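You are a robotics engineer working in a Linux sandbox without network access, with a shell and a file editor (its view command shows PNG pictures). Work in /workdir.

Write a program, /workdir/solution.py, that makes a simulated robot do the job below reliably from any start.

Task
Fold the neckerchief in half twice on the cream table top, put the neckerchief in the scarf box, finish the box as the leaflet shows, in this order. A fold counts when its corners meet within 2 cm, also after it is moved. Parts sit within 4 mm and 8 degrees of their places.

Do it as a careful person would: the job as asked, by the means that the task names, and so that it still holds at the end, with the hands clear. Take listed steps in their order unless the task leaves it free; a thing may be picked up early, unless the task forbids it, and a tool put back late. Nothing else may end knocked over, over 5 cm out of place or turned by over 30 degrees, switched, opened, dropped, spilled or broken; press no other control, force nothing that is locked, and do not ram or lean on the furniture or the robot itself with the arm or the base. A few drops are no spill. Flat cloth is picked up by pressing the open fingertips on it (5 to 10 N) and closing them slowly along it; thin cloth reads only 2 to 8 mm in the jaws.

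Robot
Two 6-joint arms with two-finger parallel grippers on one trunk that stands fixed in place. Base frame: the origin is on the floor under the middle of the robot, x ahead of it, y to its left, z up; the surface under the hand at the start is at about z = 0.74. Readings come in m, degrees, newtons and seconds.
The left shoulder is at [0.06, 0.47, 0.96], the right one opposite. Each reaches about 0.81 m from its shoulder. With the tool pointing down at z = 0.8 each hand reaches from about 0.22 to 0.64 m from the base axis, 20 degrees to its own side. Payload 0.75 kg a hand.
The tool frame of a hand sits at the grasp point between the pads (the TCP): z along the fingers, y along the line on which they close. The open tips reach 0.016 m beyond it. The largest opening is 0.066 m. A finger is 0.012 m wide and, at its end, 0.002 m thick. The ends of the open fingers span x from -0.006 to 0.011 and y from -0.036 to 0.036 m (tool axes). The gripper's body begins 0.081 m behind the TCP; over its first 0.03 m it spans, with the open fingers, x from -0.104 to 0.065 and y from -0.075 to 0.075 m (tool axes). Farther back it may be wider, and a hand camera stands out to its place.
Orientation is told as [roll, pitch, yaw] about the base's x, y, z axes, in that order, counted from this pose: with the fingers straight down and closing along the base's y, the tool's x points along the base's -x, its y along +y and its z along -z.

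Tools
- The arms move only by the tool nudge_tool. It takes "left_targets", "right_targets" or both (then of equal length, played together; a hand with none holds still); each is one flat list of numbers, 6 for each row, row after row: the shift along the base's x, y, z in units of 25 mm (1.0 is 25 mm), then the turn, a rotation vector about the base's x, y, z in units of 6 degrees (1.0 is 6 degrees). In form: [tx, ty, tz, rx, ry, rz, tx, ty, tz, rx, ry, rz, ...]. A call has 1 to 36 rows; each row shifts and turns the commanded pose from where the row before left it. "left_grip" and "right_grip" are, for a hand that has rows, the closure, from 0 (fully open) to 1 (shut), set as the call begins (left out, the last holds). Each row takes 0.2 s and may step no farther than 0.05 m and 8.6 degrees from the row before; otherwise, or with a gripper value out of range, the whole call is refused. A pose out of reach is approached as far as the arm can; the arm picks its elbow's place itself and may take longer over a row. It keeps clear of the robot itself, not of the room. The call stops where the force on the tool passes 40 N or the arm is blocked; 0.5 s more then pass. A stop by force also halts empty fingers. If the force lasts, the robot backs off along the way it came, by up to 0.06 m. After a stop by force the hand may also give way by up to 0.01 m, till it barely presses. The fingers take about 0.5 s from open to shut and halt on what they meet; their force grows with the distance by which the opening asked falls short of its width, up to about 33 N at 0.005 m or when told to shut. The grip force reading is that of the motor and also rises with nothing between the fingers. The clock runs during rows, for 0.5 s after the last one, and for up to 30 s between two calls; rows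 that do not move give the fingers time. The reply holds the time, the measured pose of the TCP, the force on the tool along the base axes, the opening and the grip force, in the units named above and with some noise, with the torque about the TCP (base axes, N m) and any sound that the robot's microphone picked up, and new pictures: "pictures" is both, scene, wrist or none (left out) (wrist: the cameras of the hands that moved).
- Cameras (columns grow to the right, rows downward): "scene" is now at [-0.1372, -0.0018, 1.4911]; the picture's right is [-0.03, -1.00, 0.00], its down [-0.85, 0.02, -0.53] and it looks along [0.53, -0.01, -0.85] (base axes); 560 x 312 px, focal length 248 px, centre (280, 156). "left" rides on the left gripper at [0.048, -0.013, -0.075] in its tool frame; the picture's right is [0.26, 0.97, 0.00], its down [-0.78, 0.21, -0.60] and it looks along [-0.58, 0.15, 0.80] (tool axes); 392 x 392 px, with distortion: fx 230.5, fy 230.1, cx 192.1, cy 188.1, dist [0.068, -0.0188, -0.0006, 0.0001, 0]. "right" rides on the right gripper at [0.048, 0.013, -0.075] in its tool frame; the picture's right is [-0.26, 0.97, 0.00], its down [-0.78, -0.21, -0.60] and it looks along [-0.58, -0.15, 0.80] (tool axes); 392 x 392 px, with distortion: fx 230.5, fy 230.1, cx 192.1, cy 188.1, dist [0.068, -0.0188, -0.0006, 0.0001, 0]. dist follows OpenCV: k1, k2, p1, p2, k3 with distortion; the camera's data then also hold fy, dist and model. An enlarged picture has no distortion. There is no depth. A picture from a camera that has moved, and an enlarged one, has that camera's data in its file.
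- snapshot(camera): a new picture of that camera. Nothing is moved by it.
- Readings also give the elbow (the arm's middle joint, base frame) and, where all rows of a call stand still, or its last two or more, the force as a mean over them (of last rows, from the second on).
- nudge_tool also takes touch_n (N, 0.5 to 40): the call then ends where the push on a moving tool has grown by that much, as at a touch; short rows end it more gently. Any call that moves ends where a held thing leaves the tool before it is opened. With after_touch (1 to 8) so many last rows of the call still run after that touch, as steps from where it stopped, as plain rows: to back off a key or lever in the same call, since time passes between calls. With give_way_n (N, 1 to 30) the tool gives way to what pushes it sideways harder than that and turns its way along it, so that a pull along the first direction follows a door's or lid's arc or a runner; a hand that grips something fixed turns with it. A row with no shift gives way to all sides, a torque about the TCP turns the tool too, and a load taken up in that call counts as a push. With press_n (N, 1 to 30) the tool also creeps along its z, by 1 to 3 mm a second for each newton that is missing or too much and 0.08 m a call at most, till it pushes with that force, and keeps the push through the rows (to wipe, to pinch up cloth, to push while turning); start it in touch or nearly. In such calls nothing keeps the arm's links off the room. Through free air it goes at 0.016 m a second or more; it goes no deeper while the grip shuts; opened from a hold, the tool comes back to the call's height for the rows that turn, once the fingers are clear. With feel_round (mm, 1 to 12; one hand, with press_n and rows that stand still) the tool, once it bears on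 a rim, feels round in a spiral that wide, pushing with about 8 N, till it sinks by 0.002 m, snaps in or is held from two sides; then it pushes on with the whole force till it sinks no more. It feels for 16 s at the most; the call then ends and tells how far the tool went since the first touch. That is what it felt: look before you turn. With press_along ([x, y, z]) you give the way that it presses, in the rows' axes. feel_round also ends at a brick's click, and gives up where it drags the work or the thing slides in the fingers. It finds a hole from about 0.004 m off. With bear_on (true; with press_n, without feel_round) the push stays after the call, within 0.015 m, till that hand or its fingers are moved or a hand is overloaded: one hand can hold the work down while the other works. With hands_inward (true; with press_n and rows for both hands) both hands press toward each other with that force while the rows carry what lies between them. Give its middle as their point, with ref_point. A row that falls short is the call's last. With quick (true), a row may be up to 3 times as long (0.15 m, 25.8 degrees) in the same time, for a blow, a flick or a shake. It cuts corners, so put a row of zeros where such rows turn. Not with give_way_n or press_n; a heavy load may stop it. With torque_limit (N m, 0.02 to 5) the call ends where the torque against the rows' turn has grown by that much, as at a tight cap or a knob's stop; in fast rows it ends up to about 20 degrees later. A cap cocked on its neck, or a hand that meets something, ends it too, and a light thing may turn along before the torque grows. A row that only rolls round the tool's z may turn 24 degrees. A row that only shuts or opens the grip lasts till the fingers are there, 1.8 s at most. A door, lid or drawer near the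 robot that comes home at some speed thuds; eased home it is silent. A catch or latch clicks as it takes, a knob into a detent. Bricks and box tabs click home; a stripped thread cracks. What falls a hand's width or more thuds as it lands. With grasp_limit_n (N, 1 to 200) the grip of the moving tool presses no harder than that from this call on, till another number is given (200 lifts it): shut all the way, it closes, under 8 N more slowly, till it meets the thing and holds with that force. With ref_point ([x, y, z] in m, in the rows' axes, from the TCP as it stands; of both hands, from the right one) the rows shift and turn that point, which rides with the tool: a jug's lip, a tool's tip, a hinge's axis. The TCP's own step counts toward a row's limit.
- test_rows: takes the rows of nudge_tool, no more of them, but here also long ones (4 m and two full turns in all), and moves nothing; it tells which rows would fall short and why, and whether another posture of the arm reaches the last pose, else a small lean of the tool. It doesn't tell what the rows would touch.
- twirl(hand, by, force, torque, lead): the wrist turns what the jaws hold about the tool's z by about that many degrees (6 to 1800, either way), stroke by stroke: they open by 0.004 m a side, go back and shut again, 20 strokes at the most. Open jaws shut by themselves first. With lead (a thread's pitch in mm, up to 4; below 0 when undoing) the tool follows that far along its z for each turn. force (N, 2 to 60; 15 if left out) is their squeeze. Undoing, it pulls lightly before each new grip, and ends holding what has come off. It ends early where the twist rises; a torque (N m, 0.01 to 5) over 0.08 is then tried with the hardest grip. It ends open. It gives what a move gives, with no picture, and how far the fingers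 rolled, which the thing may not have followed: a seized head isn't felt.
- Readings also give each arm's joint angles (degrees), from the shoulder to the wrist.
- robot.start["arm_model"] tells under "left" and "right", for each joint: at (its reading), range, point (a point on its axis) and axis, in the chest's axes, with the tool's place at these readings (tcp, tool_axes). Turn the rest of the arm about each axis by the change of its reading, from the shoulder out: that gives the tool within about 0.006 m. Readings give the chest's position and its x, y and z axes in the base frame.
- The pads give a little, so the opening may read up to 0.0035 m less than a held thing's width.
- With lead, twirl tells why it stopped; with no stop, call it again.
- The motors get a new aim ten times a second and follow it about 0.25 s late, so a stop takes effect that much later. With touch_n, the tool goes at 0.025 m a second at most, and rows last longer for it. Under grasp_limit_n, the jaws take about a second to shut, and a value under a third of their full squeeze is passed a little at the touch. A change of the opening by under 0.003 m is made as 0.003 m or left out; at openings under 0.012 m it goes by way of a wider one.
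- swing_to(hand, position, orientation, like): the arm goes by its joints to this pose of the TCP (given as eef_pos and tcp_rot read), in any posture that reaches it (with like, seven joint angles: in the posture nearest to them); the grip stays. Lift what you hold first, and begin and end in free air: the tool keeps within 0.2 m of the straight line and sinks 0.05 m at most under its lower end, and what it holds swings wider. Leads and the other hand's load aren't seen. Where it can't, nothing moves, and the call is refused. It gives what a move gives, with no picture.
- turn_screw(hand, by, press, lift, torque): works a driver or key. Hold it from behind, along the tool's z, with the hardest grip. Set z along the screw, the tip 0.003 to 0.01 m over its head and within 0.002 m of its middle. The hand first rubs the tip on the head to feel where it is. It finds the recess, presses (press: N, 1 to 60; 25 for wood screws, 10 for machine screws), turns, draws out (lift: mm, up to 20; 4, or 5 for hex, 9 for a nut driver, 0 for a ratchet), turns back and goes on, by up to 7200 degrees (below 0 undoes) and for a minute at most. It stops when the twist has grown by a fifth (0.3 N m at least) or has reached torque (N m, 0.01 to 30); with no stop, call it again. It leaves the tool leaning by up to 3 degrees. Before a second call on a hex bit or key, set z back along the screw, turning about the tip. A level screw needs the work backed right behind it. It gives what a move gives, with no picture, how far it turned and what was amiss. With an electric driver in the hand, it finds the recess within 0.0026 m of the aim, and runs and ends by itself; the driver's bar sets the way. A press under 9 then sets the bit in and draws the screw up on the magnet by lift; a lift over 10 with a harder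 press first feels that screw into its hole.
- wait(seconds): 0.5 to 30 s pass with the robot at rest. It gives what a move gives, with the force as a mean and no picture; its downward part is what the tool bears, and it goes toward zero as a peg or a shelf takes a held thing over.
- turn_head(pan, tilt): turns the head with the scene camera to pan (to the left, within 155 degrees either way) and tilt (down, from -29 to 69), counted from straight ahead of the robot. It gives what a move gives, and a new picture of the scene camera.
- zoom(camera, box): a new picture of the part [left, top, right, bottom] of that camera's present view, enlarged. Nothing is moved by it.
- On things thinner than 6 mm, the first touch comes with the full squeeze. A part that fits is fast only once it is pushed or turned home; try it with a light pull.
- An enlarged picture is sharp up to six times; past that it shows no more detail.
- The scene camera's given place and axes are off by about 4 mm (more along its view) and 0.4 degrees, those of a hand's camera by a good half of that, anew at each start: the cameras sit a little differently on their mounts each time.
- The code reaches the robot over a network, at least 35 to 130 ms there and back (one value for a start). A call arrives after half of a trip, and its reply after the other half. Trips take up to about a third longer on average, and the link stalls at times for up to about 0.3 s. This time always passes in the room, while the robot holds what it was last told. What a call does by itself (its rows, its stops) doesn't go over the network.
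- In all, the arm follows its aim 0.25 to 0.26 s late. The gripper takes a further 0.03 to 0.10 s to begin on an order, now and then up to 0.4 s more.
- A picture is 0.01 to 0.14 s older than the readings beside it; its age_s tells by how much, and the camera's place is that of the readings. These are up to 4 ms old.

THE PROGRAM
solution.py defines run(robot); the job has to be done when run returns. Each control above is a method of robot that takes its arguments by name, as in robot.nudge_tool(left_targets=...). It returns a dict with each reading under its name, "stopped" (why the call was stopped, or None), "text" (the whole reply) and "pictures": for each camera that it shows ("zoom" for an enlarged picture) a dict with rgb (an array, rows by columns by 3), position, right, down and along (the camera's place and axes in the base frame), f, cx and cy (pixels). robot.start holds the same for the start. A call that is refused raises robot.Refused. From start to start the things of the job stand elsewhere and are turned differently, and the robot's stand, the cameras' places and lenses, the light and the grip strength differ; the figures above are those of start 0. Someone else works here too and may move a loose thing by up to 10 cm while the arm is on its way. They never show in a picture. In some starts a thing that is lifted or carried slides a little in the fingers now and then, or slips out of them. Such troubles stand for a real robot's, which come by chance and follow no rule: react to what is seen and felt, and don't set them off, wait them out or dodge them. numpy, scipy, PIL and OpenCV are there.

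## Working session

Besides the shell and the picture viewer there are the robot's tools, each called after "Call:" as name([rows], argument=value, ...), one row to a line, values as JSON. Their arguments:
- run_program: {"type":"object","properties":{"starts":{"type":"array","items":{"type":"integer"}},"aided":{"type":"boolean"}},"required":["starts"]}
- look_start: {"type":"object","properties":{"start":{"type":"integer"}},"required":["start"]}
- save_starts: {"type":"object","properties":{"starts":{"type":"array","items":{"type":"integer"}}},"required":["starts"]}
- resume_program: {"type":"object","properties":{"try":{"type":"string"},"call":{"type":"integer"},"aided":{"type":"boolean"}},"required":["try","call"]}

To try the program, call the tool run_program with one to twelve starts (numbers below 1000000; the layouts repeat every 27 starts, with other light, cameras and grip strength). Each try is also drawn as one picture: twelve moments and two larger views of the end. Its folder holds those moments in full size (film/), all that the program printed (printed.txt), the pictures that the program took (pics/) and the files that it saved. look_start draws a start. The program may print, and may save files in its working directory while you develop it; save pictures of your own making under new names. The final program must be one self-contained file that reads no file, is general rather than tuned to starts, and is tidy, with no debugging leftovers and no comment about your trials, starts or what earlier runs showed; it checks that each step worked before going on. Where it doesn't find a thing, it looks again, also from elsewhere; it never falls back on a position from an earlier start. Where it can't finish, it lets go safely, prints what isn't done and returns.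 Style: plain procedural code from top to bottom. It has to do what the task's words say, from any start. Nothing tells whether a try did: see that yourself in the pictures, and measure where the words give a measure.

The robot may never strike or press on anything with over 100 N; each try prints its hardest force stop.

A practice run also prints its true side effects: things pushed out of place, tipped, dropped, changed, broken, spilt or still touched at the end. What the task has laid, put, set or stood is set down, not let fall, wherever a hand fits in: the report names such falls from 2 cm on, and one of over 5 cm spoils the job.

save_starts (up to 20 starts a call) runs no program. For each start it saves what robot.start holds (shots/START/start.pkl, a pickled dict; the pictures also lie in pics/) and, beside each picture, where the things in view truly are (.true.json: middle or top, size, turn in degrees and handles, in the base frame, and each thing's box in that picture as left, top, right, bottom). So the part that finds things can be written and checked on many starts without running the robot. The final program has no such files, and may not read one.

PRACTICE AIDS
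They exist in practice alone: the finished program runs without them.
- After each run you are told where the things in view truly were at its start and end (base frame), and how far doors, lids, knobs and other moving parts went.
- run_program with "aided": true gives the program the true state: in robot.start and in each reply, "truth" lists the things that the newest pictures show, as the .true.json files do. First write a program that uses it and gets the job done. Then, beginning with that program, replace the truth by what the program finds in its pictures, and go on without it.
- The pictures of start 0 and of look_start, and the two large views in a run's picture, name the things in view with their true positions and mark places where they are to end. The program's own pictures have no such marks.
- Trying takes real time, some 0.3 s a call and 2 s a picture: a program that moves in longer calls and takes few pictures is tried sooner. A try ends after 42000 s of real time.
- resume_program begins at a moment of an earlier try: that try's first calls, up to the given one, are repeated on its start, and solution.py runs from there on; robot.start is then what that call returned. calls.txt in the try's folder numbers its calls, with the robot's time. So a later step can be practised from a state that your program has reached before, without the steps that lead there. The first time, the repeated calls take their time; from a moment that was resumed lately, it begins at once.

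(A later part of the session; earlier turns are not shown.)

```bash
cd /workdir && cat dev/p1_core.py
```

```text
"""Folds the neckerchief twice, packs it and five small gifts into the scarf box, and puts the lid on.

All lengths are in metres in the base frame and all angles in degrees, joint angles (radians) apart.
"""
import cv2
import numpy as np
from scipy.ndimage import map_coordinates
from scipy.optimize import least_squares
from scipy.spatial import ConvexHull
from scipy.spatial.transform import Rotation

HANDS = ("left", "right")
SIDE = {"left": 1, "right": -1}
OTHER = {"left": "right", "right": "left"}
JOINTS = [0, 1, 3, 4, 5, 6]                 # the third of the seven readings is no joint
UP = np.array([0.0, 0.0, 1.0])
FINGERS_DOWN = np.diag([-1.0, 1.0, -1.0])
TIP = 0.016                                 # fingertips beyond the TCP
JAWS = 0.066                                # widest opening

W = {}                                      # the robot, its last reply and all that has been measured


class Trouble(Exception):
    """A step that cannot be finished."""


# ---------------------------------------------------------------- geometry

def unit(v):
    v = np.asarray(v, float)
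    return v / max(np.linalg.norm(v), 1e-12)


def dist(a, b):
    return float(np.linalg.norm(np.asarray(a, float) - np.asarray(b, float)))


def wrap(angle, period=360.0):
    return (angle + period / 2) % period - period / 2


def heading(angle):
    return np.array([np.cos(np.radians(angle)), np.sin(np.radians(angle))])


def bearing(v):
    return float(np.degrees(np.arctan2(v[1], v[0])))


def turn(rotvec):
    return cv2.Rodrigues(np.asarray(rotvec, float))[0]


def turn_of(matrix):
    return Rotation.from_matrix(matrix).as_rotvec()


def frame(position, rotation=None):
    T = np.eye(4)
    T[:3, 3] = position
    if rotation is not None:
        T[:3, :3] = rotation
    return T


def apply(T, points):
    return np.asarray(points, float) @ T[:3, :3].T + T[:3, 3]


def shifted(T, by):
    return frame(T[:3, 3] + by, T[:3, :3])


def above(xy, height):
    """The point that lies `height` over the table at xy."""
    return np.array([xy[0], xy[1], W["table"] + height])


def flat_frame(place, height=0.0):
    """The frame of a thing that lies level at place = (x, y, yaw)."""
    return frame(above(place, height), turn(UP * np.radians(place[2])))


def tool_pose(point, yaw, lean=0.0, toward=None, depth=TIP):
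    """The TCP pose that has the point `depth` along the fingers at `point`.

    The jaws close across the direction `yaw`; the fingers lean by `lean` toward the direction `toward`.
    """
    axis = np.append(heading((yaw if toward is None else toward) - 90), 0)
    R = turn(axis * np.radians(lean)) @ turn(UP * np.radians(yaw)) @ FINGERS_DOWN
    return frame(np.asarray(point, float) - depth * R[:, 2], R)


def between(A, B, t):
    R = turn(t * turn_of(B[:3, :3] @ A[:3, :3].T)) @ A[:3, :3]
    return frame(A[:3, 3] * (1 - t) + B[:3, 3] * t, R)


def gap(A, B):
    """The distance and the angle between two poses."""
    return dist(A[:3, 3], B[:3, 3]), float(np.degrees(np.linalg.norm(turn_of(B[:3, :3] @ A[:3, :3].T))))


# ---------------------------------------------------------------- the arms

def load_arms(start):
    chest = np.array(start["chest position"])
    for hand in HANDS:
        model = start["arm_model"][hand]
        W[hand] = {
            "at": np.radians(model["at"])[JOINTS],
            "range": np.radians(model["range"])[JOINTS],
            "axes": np.array([unit(model["axis"][j]) for j in JOINTS]),
            "points": np.array(model["point"])[JOINTS] + chest,
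            "tool": frame(model["tcp"] + chest, Rotation.from_matrix(np.array(model["tool_axes"]).T).as_matrix()),
            "offsets": np.zeros(6),         # true joint angles minus their readings
            "base": np.eye(4),              # true place of the whole arm, from its given one
            "mount": np.eye(4),             # true place of the hand's camera, from its given one
        }


def chain(hand, q):
    """The tool pose at the joint angles q, with each joint's axis and a point on it."""
    arm, T, axes, points = W[hand], np.eye(4), [], []
    for axis, point, angle in zip(arm["axes"], arm["points"], q - arm["at"]):
        axes.append(T[:3, :3] @ axis)
        points.append(apply(T, point))
        R = turn(axis * angle)
        T = T @ frame(point - R @ point, R)
    return T @ arm["tool"], np.array(axes), np.array(points)


def shoulder(hand):
    return W[hand]["points"][1]


def outward(hand, point):
    """The direction from the hand's shoulder to a point."""
    return bearing(np.asarray(point)[:2] - shoulder(hand)[:2])


def solve_arm(hand, goal, seed=None, margin=3.0):
    """True joint angles, elbow up, that give the pose; None if the arm cannot take it."""
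    goal = np.linalg.inv(W[hand]["base"]) @ goal
    if seed is None:
        waist = np.radians(outward(hand, goal[:3, 3] - 0.2 * goal[:3, 2])) * W[hand]["axes"][0][2]
        q = np.array([waist, 0.3, 1.4, 0.0, 1.2, 0.0])
        T, axes, _ = chain(hand, q)
        x = turn(np.cross(goal[:3, 2], T[:3, 2])) @ goal[:3, 0]
        q[5] = np.arctan2(np.cross(T[:3, 0], x) @ axes[5], T[:3, 0] @ x)
    else:
        q = np.array(seed)
    for _ in range(40):
        T, axes, points = chain(hand, q)
        error = np.r_[goal[:3, 3] - T[:3, 3], 0.2 * turn_of(goal[:3, :3] @ T[:3, :3].T)]
        if np.linalg.norm(error) < 2e-5:
            break
        J = np.vstack([np.cross(axes, T[:3, 3] - points).T, 0.2 * axes.T])
        step = np.linalg.solve(J.T @ J + 1e-5 * np.eye(6), J.T @ error)
        q += step * min(1.0, 0.3 / np.abs(step).max())
    else:
        return None
    if seed is None:
        q[5] = wrap(q[5], 2 * np.pi)
    low, high = W[hand]["range"].T
    room = np.radians(margin)
    if (q < low + room).any() or (q > high - room).any():
        return None
    if q[2] < np.radians(20) + room or q[2] > np.radians(155):
        return None                         # stretched or folded up
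    if margin >= 0 and (q[4] < np.radians(12) or abs(q[3]) > np.radians(100)):
        return None                         # close to a wrist flip
    return q


def reaches(hand, *poses, margin=3.0):
    """Whether the arm can pass through these poses, one after the other."""
    q = None
    for T in poses:
        q = solve_arm(hand, T, q, margin)
        if q is None:
            return False
    return True


def read_joints(hand, reply=None):
    return np.radians((reply or W["reply"])[hand + "_joint angles"])[JOINTS]


def read_pose(hand, reply=None):
    reply = reply or W["reply"]
    R = Rotation.from_euler("xyz", reply[hand + "_tcp_rot"], degrees=True).as_matrix()
    return frame(reply[hand + "_eef_pos"], R @ FINGERS_DOWN)


def correction(hand, q, errors):
    """What takes a pose as read at the joint readings q to the true one."""
    return errors["base"] @ chain(hand, q + errors["offsets"])[0] @ np.linalg.inv(chain(hand, q)[0])


def pose(hand):
    """The true pose of the TCP."""
    return correction(hand, read_joints(hand), W[hand]) @ read_pose(hand)


def tips(hand):
    return apply(pose(hand), [0, 0, TIP])


def yaw_of(hand):
    """The yaw that the hand has once its lean is taken out, within half a turn of the way from its shoulder."""
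    R = pose(hand)[:3, :3]
    R = turn(unit(np.cross(R[:, 2], -UP)) * np.arccos(np.clip(-R[2, 2], -1, 1))) @ R
    out = outward(hand, tips(hand))
    return out + wrap(bearing(-R[:, 0]) - out)


def opening(hand):
    return W["reply"][hand + "_grip_width"]


# ---------------------------------------------------------------- moving

def nudge(rows, grips=None, **options):
    """One call of nudge_tool. rows: for each hand (n, 6) steps in metres and radians; grips: openings."""
    scale = np.array([1 / 0.025] * 3 + [np.degrees(1) / 6] * 3)
    for hand, steps in rows.items():
        options[hand + "_targets"] = (np.asarray(steps, float) * scale).ravel().tolist()
    for hand, width in (grips or {}).items():
        options[hand + "_grip"] = float(np.clip(1 - width / JAWS, 0, 1))
    W["reply"] = W["robot"].nudge_tool(**options)
    return W["reply"]


def still(hands, count=1, grips=None, **options):
    return nudge({hand: np.zeros((count, 6)) for hand in hands}, grips, **options)


def play(postures, rest=0, grips=None, **options):
    """Takes the arms through true joint angles, one set a row, and then rests for some rows."""
    rows = {}
    for hand, path in postures.items():
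        poses = [chain(hand, q - W[hand]["offsets"])[0] for q in path]
        poses.insert(0, chain(hand, read_joints(hand))[0])
        poses[0][:3, 3] = read_pose(hand)[:3, 3]
        rows[hand] = [np.r_[B[:3, 3] - A[:3, 3], turn_of(B[:3, :3] @ A[:3, :3].T)] for A, B in zip(poses, poses[1:])]
        rows[hand] += [np.zeros(6)] * rest
    count = len(next(iter(rows.values())))
    calls = -(-count // 36)
    for k, part in enumerate(np.array_split(np.arange(count), calls)):
        chosen = {key: value for key, value in options.items() if key != "pictures" or k == calls - 1}
        reply = nudge({hand: [steps[i] for i in part] for hand, steps in rows.items()}, grips, **chosen)
        if reply["stopped"]:
            break
    return reply


def posture(hand):
    return read_joints(hand) + W[hand]["offsets"]


def glide(paths, step=0.03, swivel=7.0, **options):
    """Moves each hand along straight lines through its list of poses; the hands keep time."""
    now = {hand: pose(hand) for hand in paths}
    postures = {hand: [posture(hand)] for hand in paths}
    for goals in zip(*paths.values()):
        gaps = [gap(now[hand], goal) for hand, goal in zip(paths, goals)]
        count = int(np.ceil(max(max(d / step, a / swivel, 0.01) for d, a in gaps)))
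        for hand, goal in zip(paths, goals):
            for i in range(1, count + 1):
                q = solve_arm(hand, between(now[hand], goal, i / count), postures[hand][-1], margin=-3.0)
                if q is None:
                    raise Trouble(f"the {hand} arm cannot follow its path")
                postures[hand].append(q)
            now[hand] = goal
    return play({hand: path[1:] for hand, path in postures.items()}, **options)


def swing(goals, **options):
    """Moves the hands by their joints to these poses, never lower on the way than at the lower end."""
    ends = {}
    for hand, goal in goals.items():
        ends[hand] = solve_arm(hand, goal, margin=0.0)
        if ends[hand] is None:
            raise Trouble(f"the {hand} arm cannot reach {np.round(goal[:3, 3], 2)}")
    t = np.linspace(0, 1, 25)[:, None]
    count = 1
    for hand, end in ends.items():
        poses = [chain(hand, q)[0] for q in posture(hand) * (1 - t) + end * t]
        pace = max(max(d / 0.04, a / 7.5) for d, a in map(gap, poses, poses[1:]))
        count = max(count, int(np.ceil(pace * (12 if options.get("quick") else 24))))
    postures = {}
    for hand, end in ends.items():
        t = np.linspace(0, 1, count + 1)[1:, None]
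        floor = min(pose(hand)[2, 3], goals[hand][2, 3])
        postures[hand] = []
        for q in posture(hand) * (1 - t) + end * t:
            T = W[hand]["base"] @ chain(hand, q)[0]
            raised = solve_arm(hand, shifted(T, UP * (floor - T[2, 3])), q, -3.0) if T[2, 3] < floor else None
            postures[hand].append(q if raised is None else raised)
    return play(postures, **options)


def cross_wrist(hand, pitch):
    """Bends the wrist through its straight position to this angle, while the fingertips keep their place."""
    q = posture(hand)
    place = apply(chain(hand, q)[0], [0, 0, TIP]) + 0.01 * UP
    q[4] = np.radians(pitch)
    for _ in range(10):
        T, axes, points = chain(hand, q)
        tip = apply(T, [0, 0, TIP])
        q[:3] += np.linalg.solve(np.cross(axes[:3], tip - points[:3]).T, place - tip)
    q -= W[hand]["offsets"]
    T = chain(hand, q)[0]
    angles = Rotation.from_matrix(T[:3, :3] @ FINGERS_DOWN).as_euler("xyz", degrees=True)
    W["reply"] = W["robot"].swing_to(hand=hand, position=T[:3, 3].tolist(), orientation=angles.tolist(),
                                     like=np.insert(np.degrees(q), 2, 0).tolist())


def uncross_wrists(hands):
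    for hand in hands:
        if posture(hand)[4] < 0:
            cross_wrist(hand, 25)


def settle(goals, within=0.002, tries=3, **options):
    """Corrects what sag and friction have left between the hands and their goals."""
    for _ in range(tries):
        off = [hand for hand in goals if gap(pose(hand), goals[hand])[0] > within]
        if not off:
            break
        glide({hand: [goals[hand]] for hand in off}, step=0.01, rest=1, **options)


def rest_pose(hand):
    return tool_pose(shoulder(hand) + [0.24, 0.2 * SIDE[hand], 0.06], 0)


def park(*hands, **options):
    """Takes the hands up and out to the sides, where they hide nothing from the head camera."""
    hands = [hand for hand in hands if gap(pose(hand), rest_pose(hand))[0] > 0.03]
    low = {hand: [shifted(pose(hand), UP * (W["table"] + 0.13 - tips(hand)[2]))]
           for hand in hands if tips(hand)[2] < W["table"] + 0.11}
    low = {hand: path for hand, path in low.items() if reaches(hand, pose(hand), *path, margin=-3.0)}
    if low:
        glide(low)
    uncross_wrists(hands)
    if hands:
        swing({hand: rest_pose(hand) for hand in hands}, quick=True, **options)


# ---------------------------------------------------------------- the cameras

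def given_frame(picture):
    axes = np.stack([picture["right"], picture["down"], picture["along"]], 1)
    return frame(picture["position"], Rotation.from_matrix(axes).as_matrix())


def view_of(picture, camera):
    """A picture together with the true place of its camera."""
    view = {"rgb": picture["rgb"], "camera": camera, "given": given_frame(picture), "dist": picture.get("dist"),
            "f": np.array([picture["f"], picture.get("fy", picture["f"])]),
            "centre": np.array([picture["cx"], picture["cy"]])}
    if camera != "scene":
        view["q"] = read_joints(camera)
        view["tool"] = pose(camera)
        view["opening"] = opening(camera)
    view["T"] = camera_frame(view, W[camera])
    return view


def camera_frame(view, errors):
    T = view["given"] @ errors["mount"]
    return T if view["camera"] == "scene" else correction(view["camera"], view["q"], errors) @ T


def distort(view, xy):
    if view["dist"] is None:
        return xy
    k1, k2, p1, p2, k3 = view["dist"]
    x, y = xy[..., 0], xy[..., 1]
    r = np.minimum(x * x + y * y, 2.5)
    gain = 1 + k1 * r + k2 * r ** 2 + k3 * r ** 3
    return np.stack([x * gain + 2 * p1 * x * y + p2 * (r + 2 * x * x),
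                     y * gain + p1 * (r + 2 * y * y) + 2 * p2 * x * y], -1)


def project(view, points, T=None):
    """Pixel coordinates of points; the middle of the first pixel is (0.5, 0.5)."""
    T = view["T"] if T is None else T
    local = (np.asarray(points, float) - T[:3, 3]) @ T[:3, :3]
    return distort(view, local[..., :2] / np.maximum(local[..., 2:], 1e-3)) * view["f"] + view["centre"]


def rays(view, pixels):
    seen = (np.asarray(pixels, float) - view["centre"]) / view["f"]
    xy = seen.copy()
    for _ in range(6):
        xy += seen - distort(view, xy)
    return np.concatenate([xy, np.ones_like(xy[..., :1])], -1) @ view["T"][:3, :3].T


def on_level(view, pixels, height):
    """Where the rays through these pixels pass at `height` over the table."""
    way, eye = rays(view, pixels), view["T"][:3, 3]
    return eye + way * ((W["table"] + height - eye[2]) / np.minimum(way[..., 2:], -1e-3))


def sample(image, pixels):
    return map_coordinates(image, [pixels[..., 1] - 0.5, pixels[..., 0] - 0.5], order=1, mode="nearest")


def in_picture(view, pixels, border=1):
    rows, columns = view["rgb"].shape[:2]
    return ((pixels > border) & (pixels < np.array([columns, rows]) - border)).all(-1)


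def look():
    W["overview"] = view_of(W["robot"].snapshot(camera="scene")["pictures"]["scene"], "scene")
    return W["overview"]


def look_at(points, border=0.02):
    """An enlarged picture from the head camera that shows these points and a border round them."""
    wide = W["overview"]
    points = np.atleast_2d(points)
    pixels = project(wide, np.vstack([points + d for d in np.vstack([np.eye(3), -np.eye(3)]) * border]))
    size = np.array(wide["rgb"].shape[1::-1])
    half = size / 2 * np.clip((np.ptp(pixels, axis=0) / size).max(), 1 / 6, 0.9)
    middle = np.clip((pixels.min(0) + pixels.max(0)) / 2, half, size - half)
    box = np.round(np.r_[middle - half, middle + half]).astype(int).tolist()
    return view_of(W["robot"].zoom(camera="scene", box=box)["pictures"]["zoom"], "scene")


def hand_view(hand):
    """The picture that came with the last reply, or a new one."""
    pictures = W["reply"]["pictures"]
    return view_of((pictures if hand in pictures else W["robot"].snapshot(camera=hand)["pictures"])[hand], hand)


def plan_of(view, low, high, height, cell):
    """The picture redrawn from above at `height` over the table: rows go with x, columns with y."""
    x, y = np.meshgrid(np.arange(low[0], high[0], cell), np.arange(low[1], high[1], cell), indexing="ij")
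    pixels = project(view, np.stack([x, y, np.full_like(x, W["table"] + height)], -1))
    where = (pixels - 0.5).astype(np.float32)
    return cv2.remap(view["rgb"], where[..., 0], where[..., 1], cv2.INTER_LINEAR), in_picture(view, pixels)


def learn_tint(view):
    """Notes the colour of the cream table top in this camera: colours are told relative to it."""
    rgb, seen = plan_of(view, (0.25, -0.6), (0.7, 0.6), 0.0, 0.005)
    colours = rgb[seen].astype(float)
    light = colours[:, 1] > 0.7 * np.percentile(colours[:, 1], 90)
    W[view["camera"]]["tint"] = np.median(colours[light], 0)


def colour(view, rgb=None, blur=0.8):
    """Redness, blueness and lightness (logarithms; the table top has zero of each)."""
    rgb = cv2.GaussianBlur((view["rgb"] if rgb is None else rgb).astype(np.float32), (0, 0), blur)
    tint = W[view["camera"]]["tint"]
    r, g, b = np.moveaxis(np.log(rgb / tint + 0.04), -1, 0) - np.log(1.04)
    return r - g, b - g, np.maximum(np.maximum(r, g), b)


def navy(view, rgb=None):
    red, blue, light = colour(view, rgb)
    return (blue - red > 0.4) & (red < 0.05) & (blue > 0.25) & (light < -0.1)
```

```bash
cd /workdir && cat dev/p7_cloth.py
```

```text
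# ---------------------------------------------------------------- holding the cloth

CLOTH_SQUEEZE = 7
PINCH_SPAN = 0.045
PRESS = {"press_n": 7, "press_along": [0, 0, -1]}
ONE_LAYER = 0.00245                         # a pinched single layer reads less than this
JAMMED = 0.007                              # and cloth that is wedged crosswise in the jaws more than this
CORNER_HOLD = np.array([0.031, 0.015])      # along the edge on which the jaws close, and in from it


def holds_cloth(*hands):
    return all(opening(hand) > 0.0012 for hand in hands)


def pinch_choice(hand, xy, way, wish=None):
    """(cost, yaw, lean) of the easiest pinch at xy that closes along `way`; the cost is infinite if there is none."""
    best = (np.inf, 0.0, 0.0)
    out, blocks = outward(hand, xy), np.vstack([[PLATE], carton_blocks("box"), carton_blocks("lid")])
    for yaw in (out + wrap(bearing(way) + side - out) for side in (90, -90)):
        ahead = 1 if abs(yaw - out) < 90 else -1
        for lean in np.array([0, 6, 12, -8, 18, 24, -16, 30, 36]) * ahead:
            T = tool_pose(above(xy, 0.0), yaw, lean)
            if clearance(gripper_points(T, PINCH_SPAN), blocks) > 0.008 and reaches(hand, T, shifted(T, UP * 0.08)):
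                best = min(best, (abs(lean) / 15 + abs(yaw - (out if wish is None else wish)) / 90, yaw, lean))
                break
    return best


def hover(spots, aside=0.0):
    """Brings the open hands over their spots (xy, yaw, lean), each from its own side, and has their cameras look."""
    goals = {hand: tool_pose(above(xy, 0.075), yaw, lean) for hand, (xy, yaw, lean) in spots.items()}
    if aside:
        swing({hand: shifted(T, [0, aside * SIDE[hand], 0.03]) for hand, T in goals.items()}, quick=True)
    swing(goals, grips={hand: JAWS for hand in spots}, quick=not aside, rest=2, pictures="wrist")


def close_look(hand, plan, xy, radius=0.09, within=0.017):
    """Where the hand's picture shows the bit of cloth that the plan has at xy; None if it is no longer there."""
    view = hand_view(hand)
    close = cloth_plan(view, xy - 0.12, xy + 0.12)
    points = xy + patch((-radius, radius), (-radius, radius))
    near_cloth = cv2.dilate(plan["red"].astype(np.float32), np.ones((9, 9))) * cv2.erode(plan["seen"].astype(np.float32), np.ones((7, 7)), borderValue=0)
    points = points[(np.linalg.norm(points - xy, axis=1) < radius) & (plan_sample(plan, near_cloth, points) > 0.5)]
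    shift = np.zeros(2)
    for blur in (0.005, 0.002):
        due = plan_at(plan, points, blur)[0]

        def misses(shift):
            ink, seen = plan_at(close, points + shift, blur)
            return (ink - seen * due) / max(np.linalg.norm(seen * due), 1e-3)
        shift = least_squares(lambda shift: np.r_[misses(shift), 10 * shift], shift, x_scale=1e-3, max_nfev=12).x
    note("close look", hand, shift * 1000, "%.2f" % (misses(shift) ** 2).sum())
    dump("close_" + hand, (view, plan["view"], xy))
    return xy + shift if (misses(shift) ** 2).sum() < 0.85 and np.linalg.norm(shift) < within else None


def come_down(goals, span, exact=True):
    """Lowers the hands to their goals in steps that never go back up, so that the joints' friction keeps its way."""
    for _ in range(3):
        glide({hand: [shifted(T, UP * 0.04)] for hand, T in goals.items()}, step=0.02, grips=dict.fromkeys(goals, span))
        for room in (0.029, 0.021, 0.015, 0.01, 0.006, 0.003)[::1 if exact else 2]:
            glide({hand: [shifted(T, UP * min(room, pose(hand)[2, 3] - T[2, 3] - 0.0015))] for hand, T in goals.items()}, step=0.015)
        note("down", [(pose(hand) - T)[:3, 3] * 1000 for hand, T in goals.items()])
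        if all(abs((pose(hand) - T)[:2, 3] @ T[:2, 1]) < (0.002 if exact else 0.0045) for hand, T in goals.items()):
            break


def press_on(spots, high=0.0, exact=True):
    """Presses the open fingertips evenly on the cloth at each spot (xy, yaw, lean)."""
    come_down({hand: tool_pose(above(xy, 0.002 + high), yaw, lean) for hand, (xy, yaw, lean) in spots.items()}, PINCH_SPAN, exact)
    still(spots, 8, **PRESS)
    level = {hand: np.r_[0, 0, 0, np.cross(UP, pose(hand)[:3, 1]) * pose(hand)[2, 1]] for hand in spots}
    nudge({hand: [row] + [np.zeros(6)] * 3 for hand, row in level.items()}, **PRESS)
    note("pressed", [(tips(hand) - above(spots[hand][0], 0)) * 1000 for hand in spots])


def gather(hands):
    """Shuts the pressing fingers slowly."""
    still(hands, 10, dict.fromkeys(hands, 0), grasp_limit_n=CLOTH_SQUEEZE, **PRESS)
    stuck = [hand for hand in hands if opening(hand) > 0.0055]
    if stuck:
        note("stuck", [opening(hand) for hand in hands])
        still(stuck, 5, dict.fromkeys(stuck, 0), grasp_limit_n=CLOTH_SQUEEZE + 2, **PRESS)
    note("pinched", [(hand, opening(hand)) for hand in hands])


def pinch(spots, high=0.0, exact=True):
    """Pinches the cloth at each spot (xy, yaw, lean) and lifts a little; tells whether the hands have it."""
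    press_on(spots, high, exact)
    gather(list(spots))
    lift(spots, 0.04)
    note("lifted", [opening(hand) for hand in spots])
    return holds_cloth(*spots) and all(opening(hand) < JAMMED for hand in spots)


def leaning_poses(hand, points, sag=0.025):
    """Tool poses for (x, y, height, yaw) of the fingertips, leaning outward as far as the reach asks for."""
    leans = [0]
    for *xy, height, yaw in points:
        out = outward(hand, xy)             # the motors' aim lies above and beyond the sagging hand
        poses = ((lean, tool_pose(above(xy, height), yaw, lean, out)) for lean in range(max(leans[-1] - 8, 0), 110, 4))
        leans.append(next((lean for lean, T in poses if reaches(hand, T, shifted(T, sag * np.r_[heading(out) / 2, 1]), margin=5)), None))
        if leans[-1] is None:
            raise Trouble(f"the {hand} arm cannot carry the cloth to {np.round([*xy, height], 2)}")
    leans, steps = np.array(leans[1:]), np.arange(len(points))
    leans = (leans - 6 * abs(steps[:, None] - steps)).max(1)
    leans = np.convolve(np.pad(leans, 1, "edge"), [0.25, 0.5, 0.25], "valid")
    return [tool_pose(above(xy, height), yaw, lean, outward(hand, xy)) for (*xy, height, yaw), lean in zip(points, leans)]


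def haul(paths, brisk=False, **options):
    """Takes the fingertips through (x, y, height, yaw), in one quick row each if brisk; tells whether they have got there
    with the cloth."""
    points = {hand: [np.r_[tips(hand) - UP * W["table"], yaw_of(hand)]] for hand in paths}
    for goals in zip(*paths.values()):
        count = 3 if brisk else 1 + int(max(max(dist(points[hand][-1][:3], goal[:3]) / 0.03, abs(points[hand][-1][3] - goal[3]) / 6)
                                            for hand, goal in zip(paths, goals)))
        for hand, goal in zip(paths, goals):
            points[hand] += list(np.linspace(points[hand][-1], goal, count + 1)[1:])
    for hand, way in points.items():        # the wrist does not roll all the way round
        for point in way[1:]:
            point[3] = np.clip(point[3], outward(hand, point) - 160, outward(hand, point) + 160)
    begun = 1
    for sag in (0.025, 0.055):              # an arm that has fallen short goes on with more lean
        poses = {hand: leaning_poses(hand, way[begun:], sag) for hand, way in points.items()}
        if brisk:
            glide({hand: way[2::3] for hand, way in poses.items()}, 0.148, 24.0, quick=True, **options)
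        else:
            glide(poses, 0.046, **options)
        left = sum(np.linalg.norm(np.array(way)[:, :3] + UP * W["table"] - tips(hand), axis=1) for hand, way in points.items())
        note("haul", [((tips(hand) - above(way[-1], way[-1][2])) * 1000).round() for hand, way in points.items()], [opening(hand) for hand in paths])
        if left[-1] < 0.04 * len(paths) or brisk or W["reply"]["stopped"] or not holds_cloth(*paths):
            break
        begun = max(int(left.argmin()), 1)
    return holds_cloth(*paths) and left[-1] < 0.05 * len(paths)


def haul_both(path, half, yaws, **options):
    """Takes both hands, `half` to either side of the cloth's middle line, through (x, height)."""
    return haul({hand: [(x, cloth_middle() + SIDE[hand] * half, height, yaws[hand]) for x, height in path] for hand in HANDS},
                **options)


def let_go(*hands):
    """Opens the hands and draws them back from the cloth."""
    still(hands, 3, dict.fromkeys(hands, 0.035))
    glide({hand: [shifted(pose(hand), -0.07 * pose(hand)[:3, 2])] for hand in hands}, step=0.015)


def put_down():
    """Lays what the hands still hold of the cloth on the middle of the table, and parks them."""
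    holding = [hand for hand in HANDS if holds_cloth(hand) and opening(hand) < 0.015 and tips(hand)[2] > W["table"] + 0.05]
    for hand in HANDS:
        if hand not in holding and tips(hand)[2] < W["table"] + 0.06:
            still([hand], 3, {hand: max(opening(hand), 0.035)})
    park(*(hand for hand in HANDS if hand not in holding))
    if holding:
        half = min(dist(tips("left"), tips("right")) / 2, 0.15) if len(holding) == 2 else 0.05
        try:
            uncross_wrists(holding)
            haul({hand: [(x, cloth_middle() + SIDE[hand] * half, height, np.clip(yaw_of(hand), -135, 135))
                         for x, height in ((0.36, np.clip(tips(hand)[2] - W["table"], 0.15, 0.3)), (0.46, 0.04))] for hand in holding})
        finally:
            let_go(*holding)
            park(*holding)


# ---------------------------------------------------------------- spreading the cloth

def hold_on(hand, sheet, u, doubt):
    """A hold on the sheet's first edge, at the length u along it."""
    xy, corner = on_sheet(sheet, (u, CORNER_HOLD[1])), bool(u < CLOTH / 2)
    inward = bearing(unit(sheet[2]) + corner * unit(sheet[1]))
    cost, yaw, lean = pinch_choice(hand, xy, sheet[1], inward + SIDE[hand] * 40)
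    return {"hand": hand, "spot": (xy, yaw, lean), "corner": corner, "cost": cost + doubt,
            "twist": SIDE[hand] * 40 + wrap(yaw - inward - SIDE[hand] * 40), "sense": np.sign(np.linalg.det(sheet[1:]))}


def corner_holds(hand, plan, sheets):
    """Holds at flat corners, closing along each sheet's first edge."""
    near = patch((0.006, 0.065), (0.006, 0.03))
    return [hold_on(hand, sheet, CORNER_HOLD[0], 4 * (print_misses(plan, sheet, near, 0.002) ** 2).sum()) for sheet in sheets]


def best_holds(hands, plan, worth):
    """Holds at corners, or else on the outline, the best first. worth(xy) tells how well a place suits; below zero it does not."""
    corners = [way for sheet, _ in find_corners(plan, 0.42) if worth(sheet[0]) > 0 for way in (sheet, flipped(sheet))]
    holds = [hold for hand in hands for hold in corner_holds(hand, plan, corners)]
    if all(hold["cost"] > 4 for hold in holds):
        edges = [(sheet, 3 + 8 * miss - worth(on_sheet(sheet, (CLOTH / 2, 0)))) for sheet, miss in find_borders(plan, worth)]
        holds += [hold_on(hand, sheet, CLOTH / 2, doubt) for hand in hands for sheet, doubt in sorted(edges, key=lambda edge: edge[1])[:8]]
    return sorted((hold for hold in holds if hold["cost"] < np.inf), key=lambda hold: hold["cost"])


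def take_hold(plan, hold, clean=False):
    """Pinches the cloth at a hold. A clean one has to be at its very spot and on one layer, or it is let go again."""
    hand, (xy, yaw, lean) = hold["hand"], hold["spot"]
    dump("tip", (plan["view"], [], hold["spot"]))
    note("HOLD", hand, "corner" * hold["corner"], xy, "%.0f %.0f cost %.1f twist %.0f" % (yaw, lean, hold["cost"], hold["twist"]))
    hover({hand: hold["spot"]})
    seen = close_look(hand, plan, xy, 0.04, 0.012)
    hold["corner"] &= seen is not None
    if hold["corner"] or not clean:
        if pinch({hand: (xy if seen is None else seen, yaw, lean)}, 0.0, False) and (on_corner(hold) or not clean):
            return True
        lift([hand], -0.025)
        let_go(hand)
    park(hand)
    return False


def table_end():
    """An x at which cloth hangs down in front of the table. Drawn up over the edge from there, it cannot tuck under."""
    return 0.175 + ahead()


def trail_tip(hold, turned, lower):
    """Lets the cloth hang from one hold and draws it onto the table, so that its farthest corner trails. Gives the way to that."""
    hand, side = hold["hand"], SIDE[hold["hand"]]
    start, end = np.array([table_end(), -side * 0.07]), np.array([0.59 + ahead(), side * 0.19])
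    yaw = hold["twist"] - side * (148 - turned)
    up = [(*tips(hand)[:2], 0.3, yaw_of(hand)), (0.3, -side * 0.02, 0.55, yaw), (*start, 0.55, yaw)]
    over = [(*start, 0.4 - lower, yaw), (*(start + end) / 2, 0.37 - lower, yaw), (*end, 0.27 - lower, yaw)]
    return unit(start - end) if haul({hand: up}, rest=5) and haul({hand: over}, rest=1) else None


def on_corner(hold):
    """Whether a hand has a corner and nothing else."""
    return hold["corner"] and opening(hold["hand"]) < ONE_LAYER


def trail_corner(holds, half):
    """Lets the cloth hang from two holds and draws it onto the table. Gives the plan and the holds on corners that trail
    there, the best first: those next to a corner that is held."""
    yaws = {hand: hold["twist"] - SIDE[hand] * 90 for hand, hold in holds.items()}
    near = table_end()
    if not haul_both([(0.42, 0.3), (0.3, 0.44), (near, 0.44)], half, yaws, rest=5):
        return None, []
    oc("hang0")
    if not haul_both([(near, 0.22), (near + 0.2, 0.19), (near + 0.42, 0.07)], half, yaws, rest=1):
        return None, []
    plan = see_cloth()
    dump("trail", plan["view"])
    meet("TRAILED")
    sheets, found = [way for sheet, _ in find_corners(plan, 0.42) for way in (sheet, flipped(sheet))], []
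    keepers = [hand for hand in holds if on_corner(holds[hand])]
    for rank, keeper in enumerate(keepers or sorted(HANDS, key=opening)):
        for sheet in sheets:
            way = tips(keeper)[:2] - sheet[0]
            if 0.25 < np.linalg.norm(way) < 0.4 and unit(way) @ unit(sheet[1]) > 0.9 or not keepers and way[0] > 0.15:
                along, across = corner_holds(OTHER[keeper], plan, [sheet, flipped(sheet)])
                shared = {"last": bool(keepers), "sense": along["sense"]}
                doubt = 1.5 * (rank + (bool(keepers) and along["sense"] != SIDE[OTHER[keeper]]))
                found += [{**hold, **shared, "across": k, "cost": hold["cost"] + 2 * k + doubt} for k, hold in enumerate((along, across))]
    return plan, sorted((hold for hold in found if hold["cost"] < np.inf), key=lambda hold: hold["cost"])


def hang_by_two_corners(plan, failures):
    """From any heap: gets a corner into each hand, two that are neighbours. Gives the holds, the older first, or None.

    Hung from a point of its edge, the cloth ends in a corner; hung from that point and that corner, in a neighbour of it.
    A bent corner is taken first, since the held ones end up inside the folds, where they are kept flat.
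    """
    middle = np.median(W["cloth"], axis=0)
    choices = sorted(best_holds(HANDS, plan, lambda xy: 10 * dist(xy, middle)),
                     key=lambda hold: hold["cost"] - 4 * any(dist(hold["spot"][0], xy) < 0.06 for xy in plan["bent"]))
    choices = [hold for k, hold in enumerate(choices) if all(dist(hold["spot"][0], other["spot"][0]) > 0.015 for other in choices[:k])]
    if failures % 4 == 3 or not choices:
        fetch_cloth(failures // 2)
        return None
    kept, new, lower = choices[failures % 4 % len(choices)], None, 0.0
    if not take_hold(plan, kept):
        return None
    for turned in (0, 50, -40, 90, 0, 50):
        if new is None:
            way = trail_tip(kept, turned, lower)
            if way is None:
                return None
            plan = see_cloth()
            dump("trail", plan["view"])
            meet("TRAILED")
            last = ((plan["low"] + cloth_outline(plan)[0] * plan["cell"]) @ way).max()
            if last - tips(kept["hand"])[:2] @ way < 0.2:
                lower = min(lower + 0.1, 0.2)
                continue
            choices = best_holds([OTHER[kept["hand"]]], plan, lambda xy: 20 * (xy @ way - last + 0.1))
            if not choices or not take_hold(plan, choices[0]):
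                continue
            new = choices[0]
        mark("PC")
        holds = {hold["hand"]: hold for hold in (kept, new)}
        half = dist(tips("left"), tips("right")) / 2
        plan, choices = trail_corner(holds, half)
        if not choices and holds_cloth(*HANDS):
            plan, choices = trail_corner(holds, half - 0.03)
        if not holds_cloth(*HANDS):
            return None
        free = choices[0]["hand"] if choices else (kept if on_corner(new) else new)["hand"]
        kept, new, lower = holds[OTHER[free]], None, 0.0
        let_go(free)
        if choices and take_hold(plan, choices[0], clean=True):
            new = choices[0]
            if new["last"]:
                return kept, new
        else:
            park(free)
    return None


def hang_taut(yaws, most):
    """Lifts the cloth by two corners and takes the hands apart till it holds them back, or up to `most`. Gives half their
    distance, or None if the cloth is lost."""
    def apart(step):
        nudge({hand: [[0, SIDE[hand] * step / 2, 0, 0, 0, 0], np.zeros(6)] for hand in HANDS})
        return tips("left")[1] - tips("right")[1]
    x, _, z = (tips("left") + tips("right")) / 2
    if not haul_both([(np.clip(x, 0.36, 0.48), height) for height in (np.clip(z - W["table"], 0.15, 0.39), 0.39)], 0.124, yaws):
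        return None
    widths = [apart(0.012)]
    while widths[-1] < most - 0.008 and len(widths) < 16:
        widths.append(apart(0.012))
        if widths[-1] - widths[-2] < 0.006:
            widths.append(apart(-0.026))
            break
    note("taut", np.array(widths) * 1000)
    return widths[-1] / 2 if holds_cloth(*HANDS) else None


# The x and the height of the hands. The first way begins with a level run, so that the hem trails when it lands and does not tuck under.
LAY_TOWARD = [(0.655, 0.412), (0.517, 0.392), (0.455, 0.29), (0.41, 0.155), (0.315, 0.068), (0.262, 0.018)]
LAY_AWAY = [(0.175, 0.29), (0.3, 0.27), (0.45, 0.2), (0.56, 0.11), (0.617, 0.05), (0.635, 0.028)]


def lay_flat(half, yaws, toward):
    """Lays out the cloth that hangs taut from two corners. It is to trail on the side on which it leaves the fingers."""
    reach = shoulder("left")[0] + np.sqrt(0.7 ** 2 - (shoulder("left")[1] + abs(cloth_middle()) - half) ** 2)
    path = [(min(x + ahead(), reach), height) for x, height in (LAY_TOWARD if toward else LAY_AWAY)]
    if toward:
        laid = haul_both(path[:1], half, yaws, rest=10) and haul_both(path[1:], half, yaws, brisk=True, rest=2)
        dump("laid", see_cloth()["view"]); meet("LAID")  # DEV
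    else:
        laid = haul_both([(0.3, 0.47), (table_end(), 0.47)], half, yaws, rest=6) and haul_both(path, half, yaws, rest=2)
    if laid:
        let_go(*HANDS)
    return laid
```

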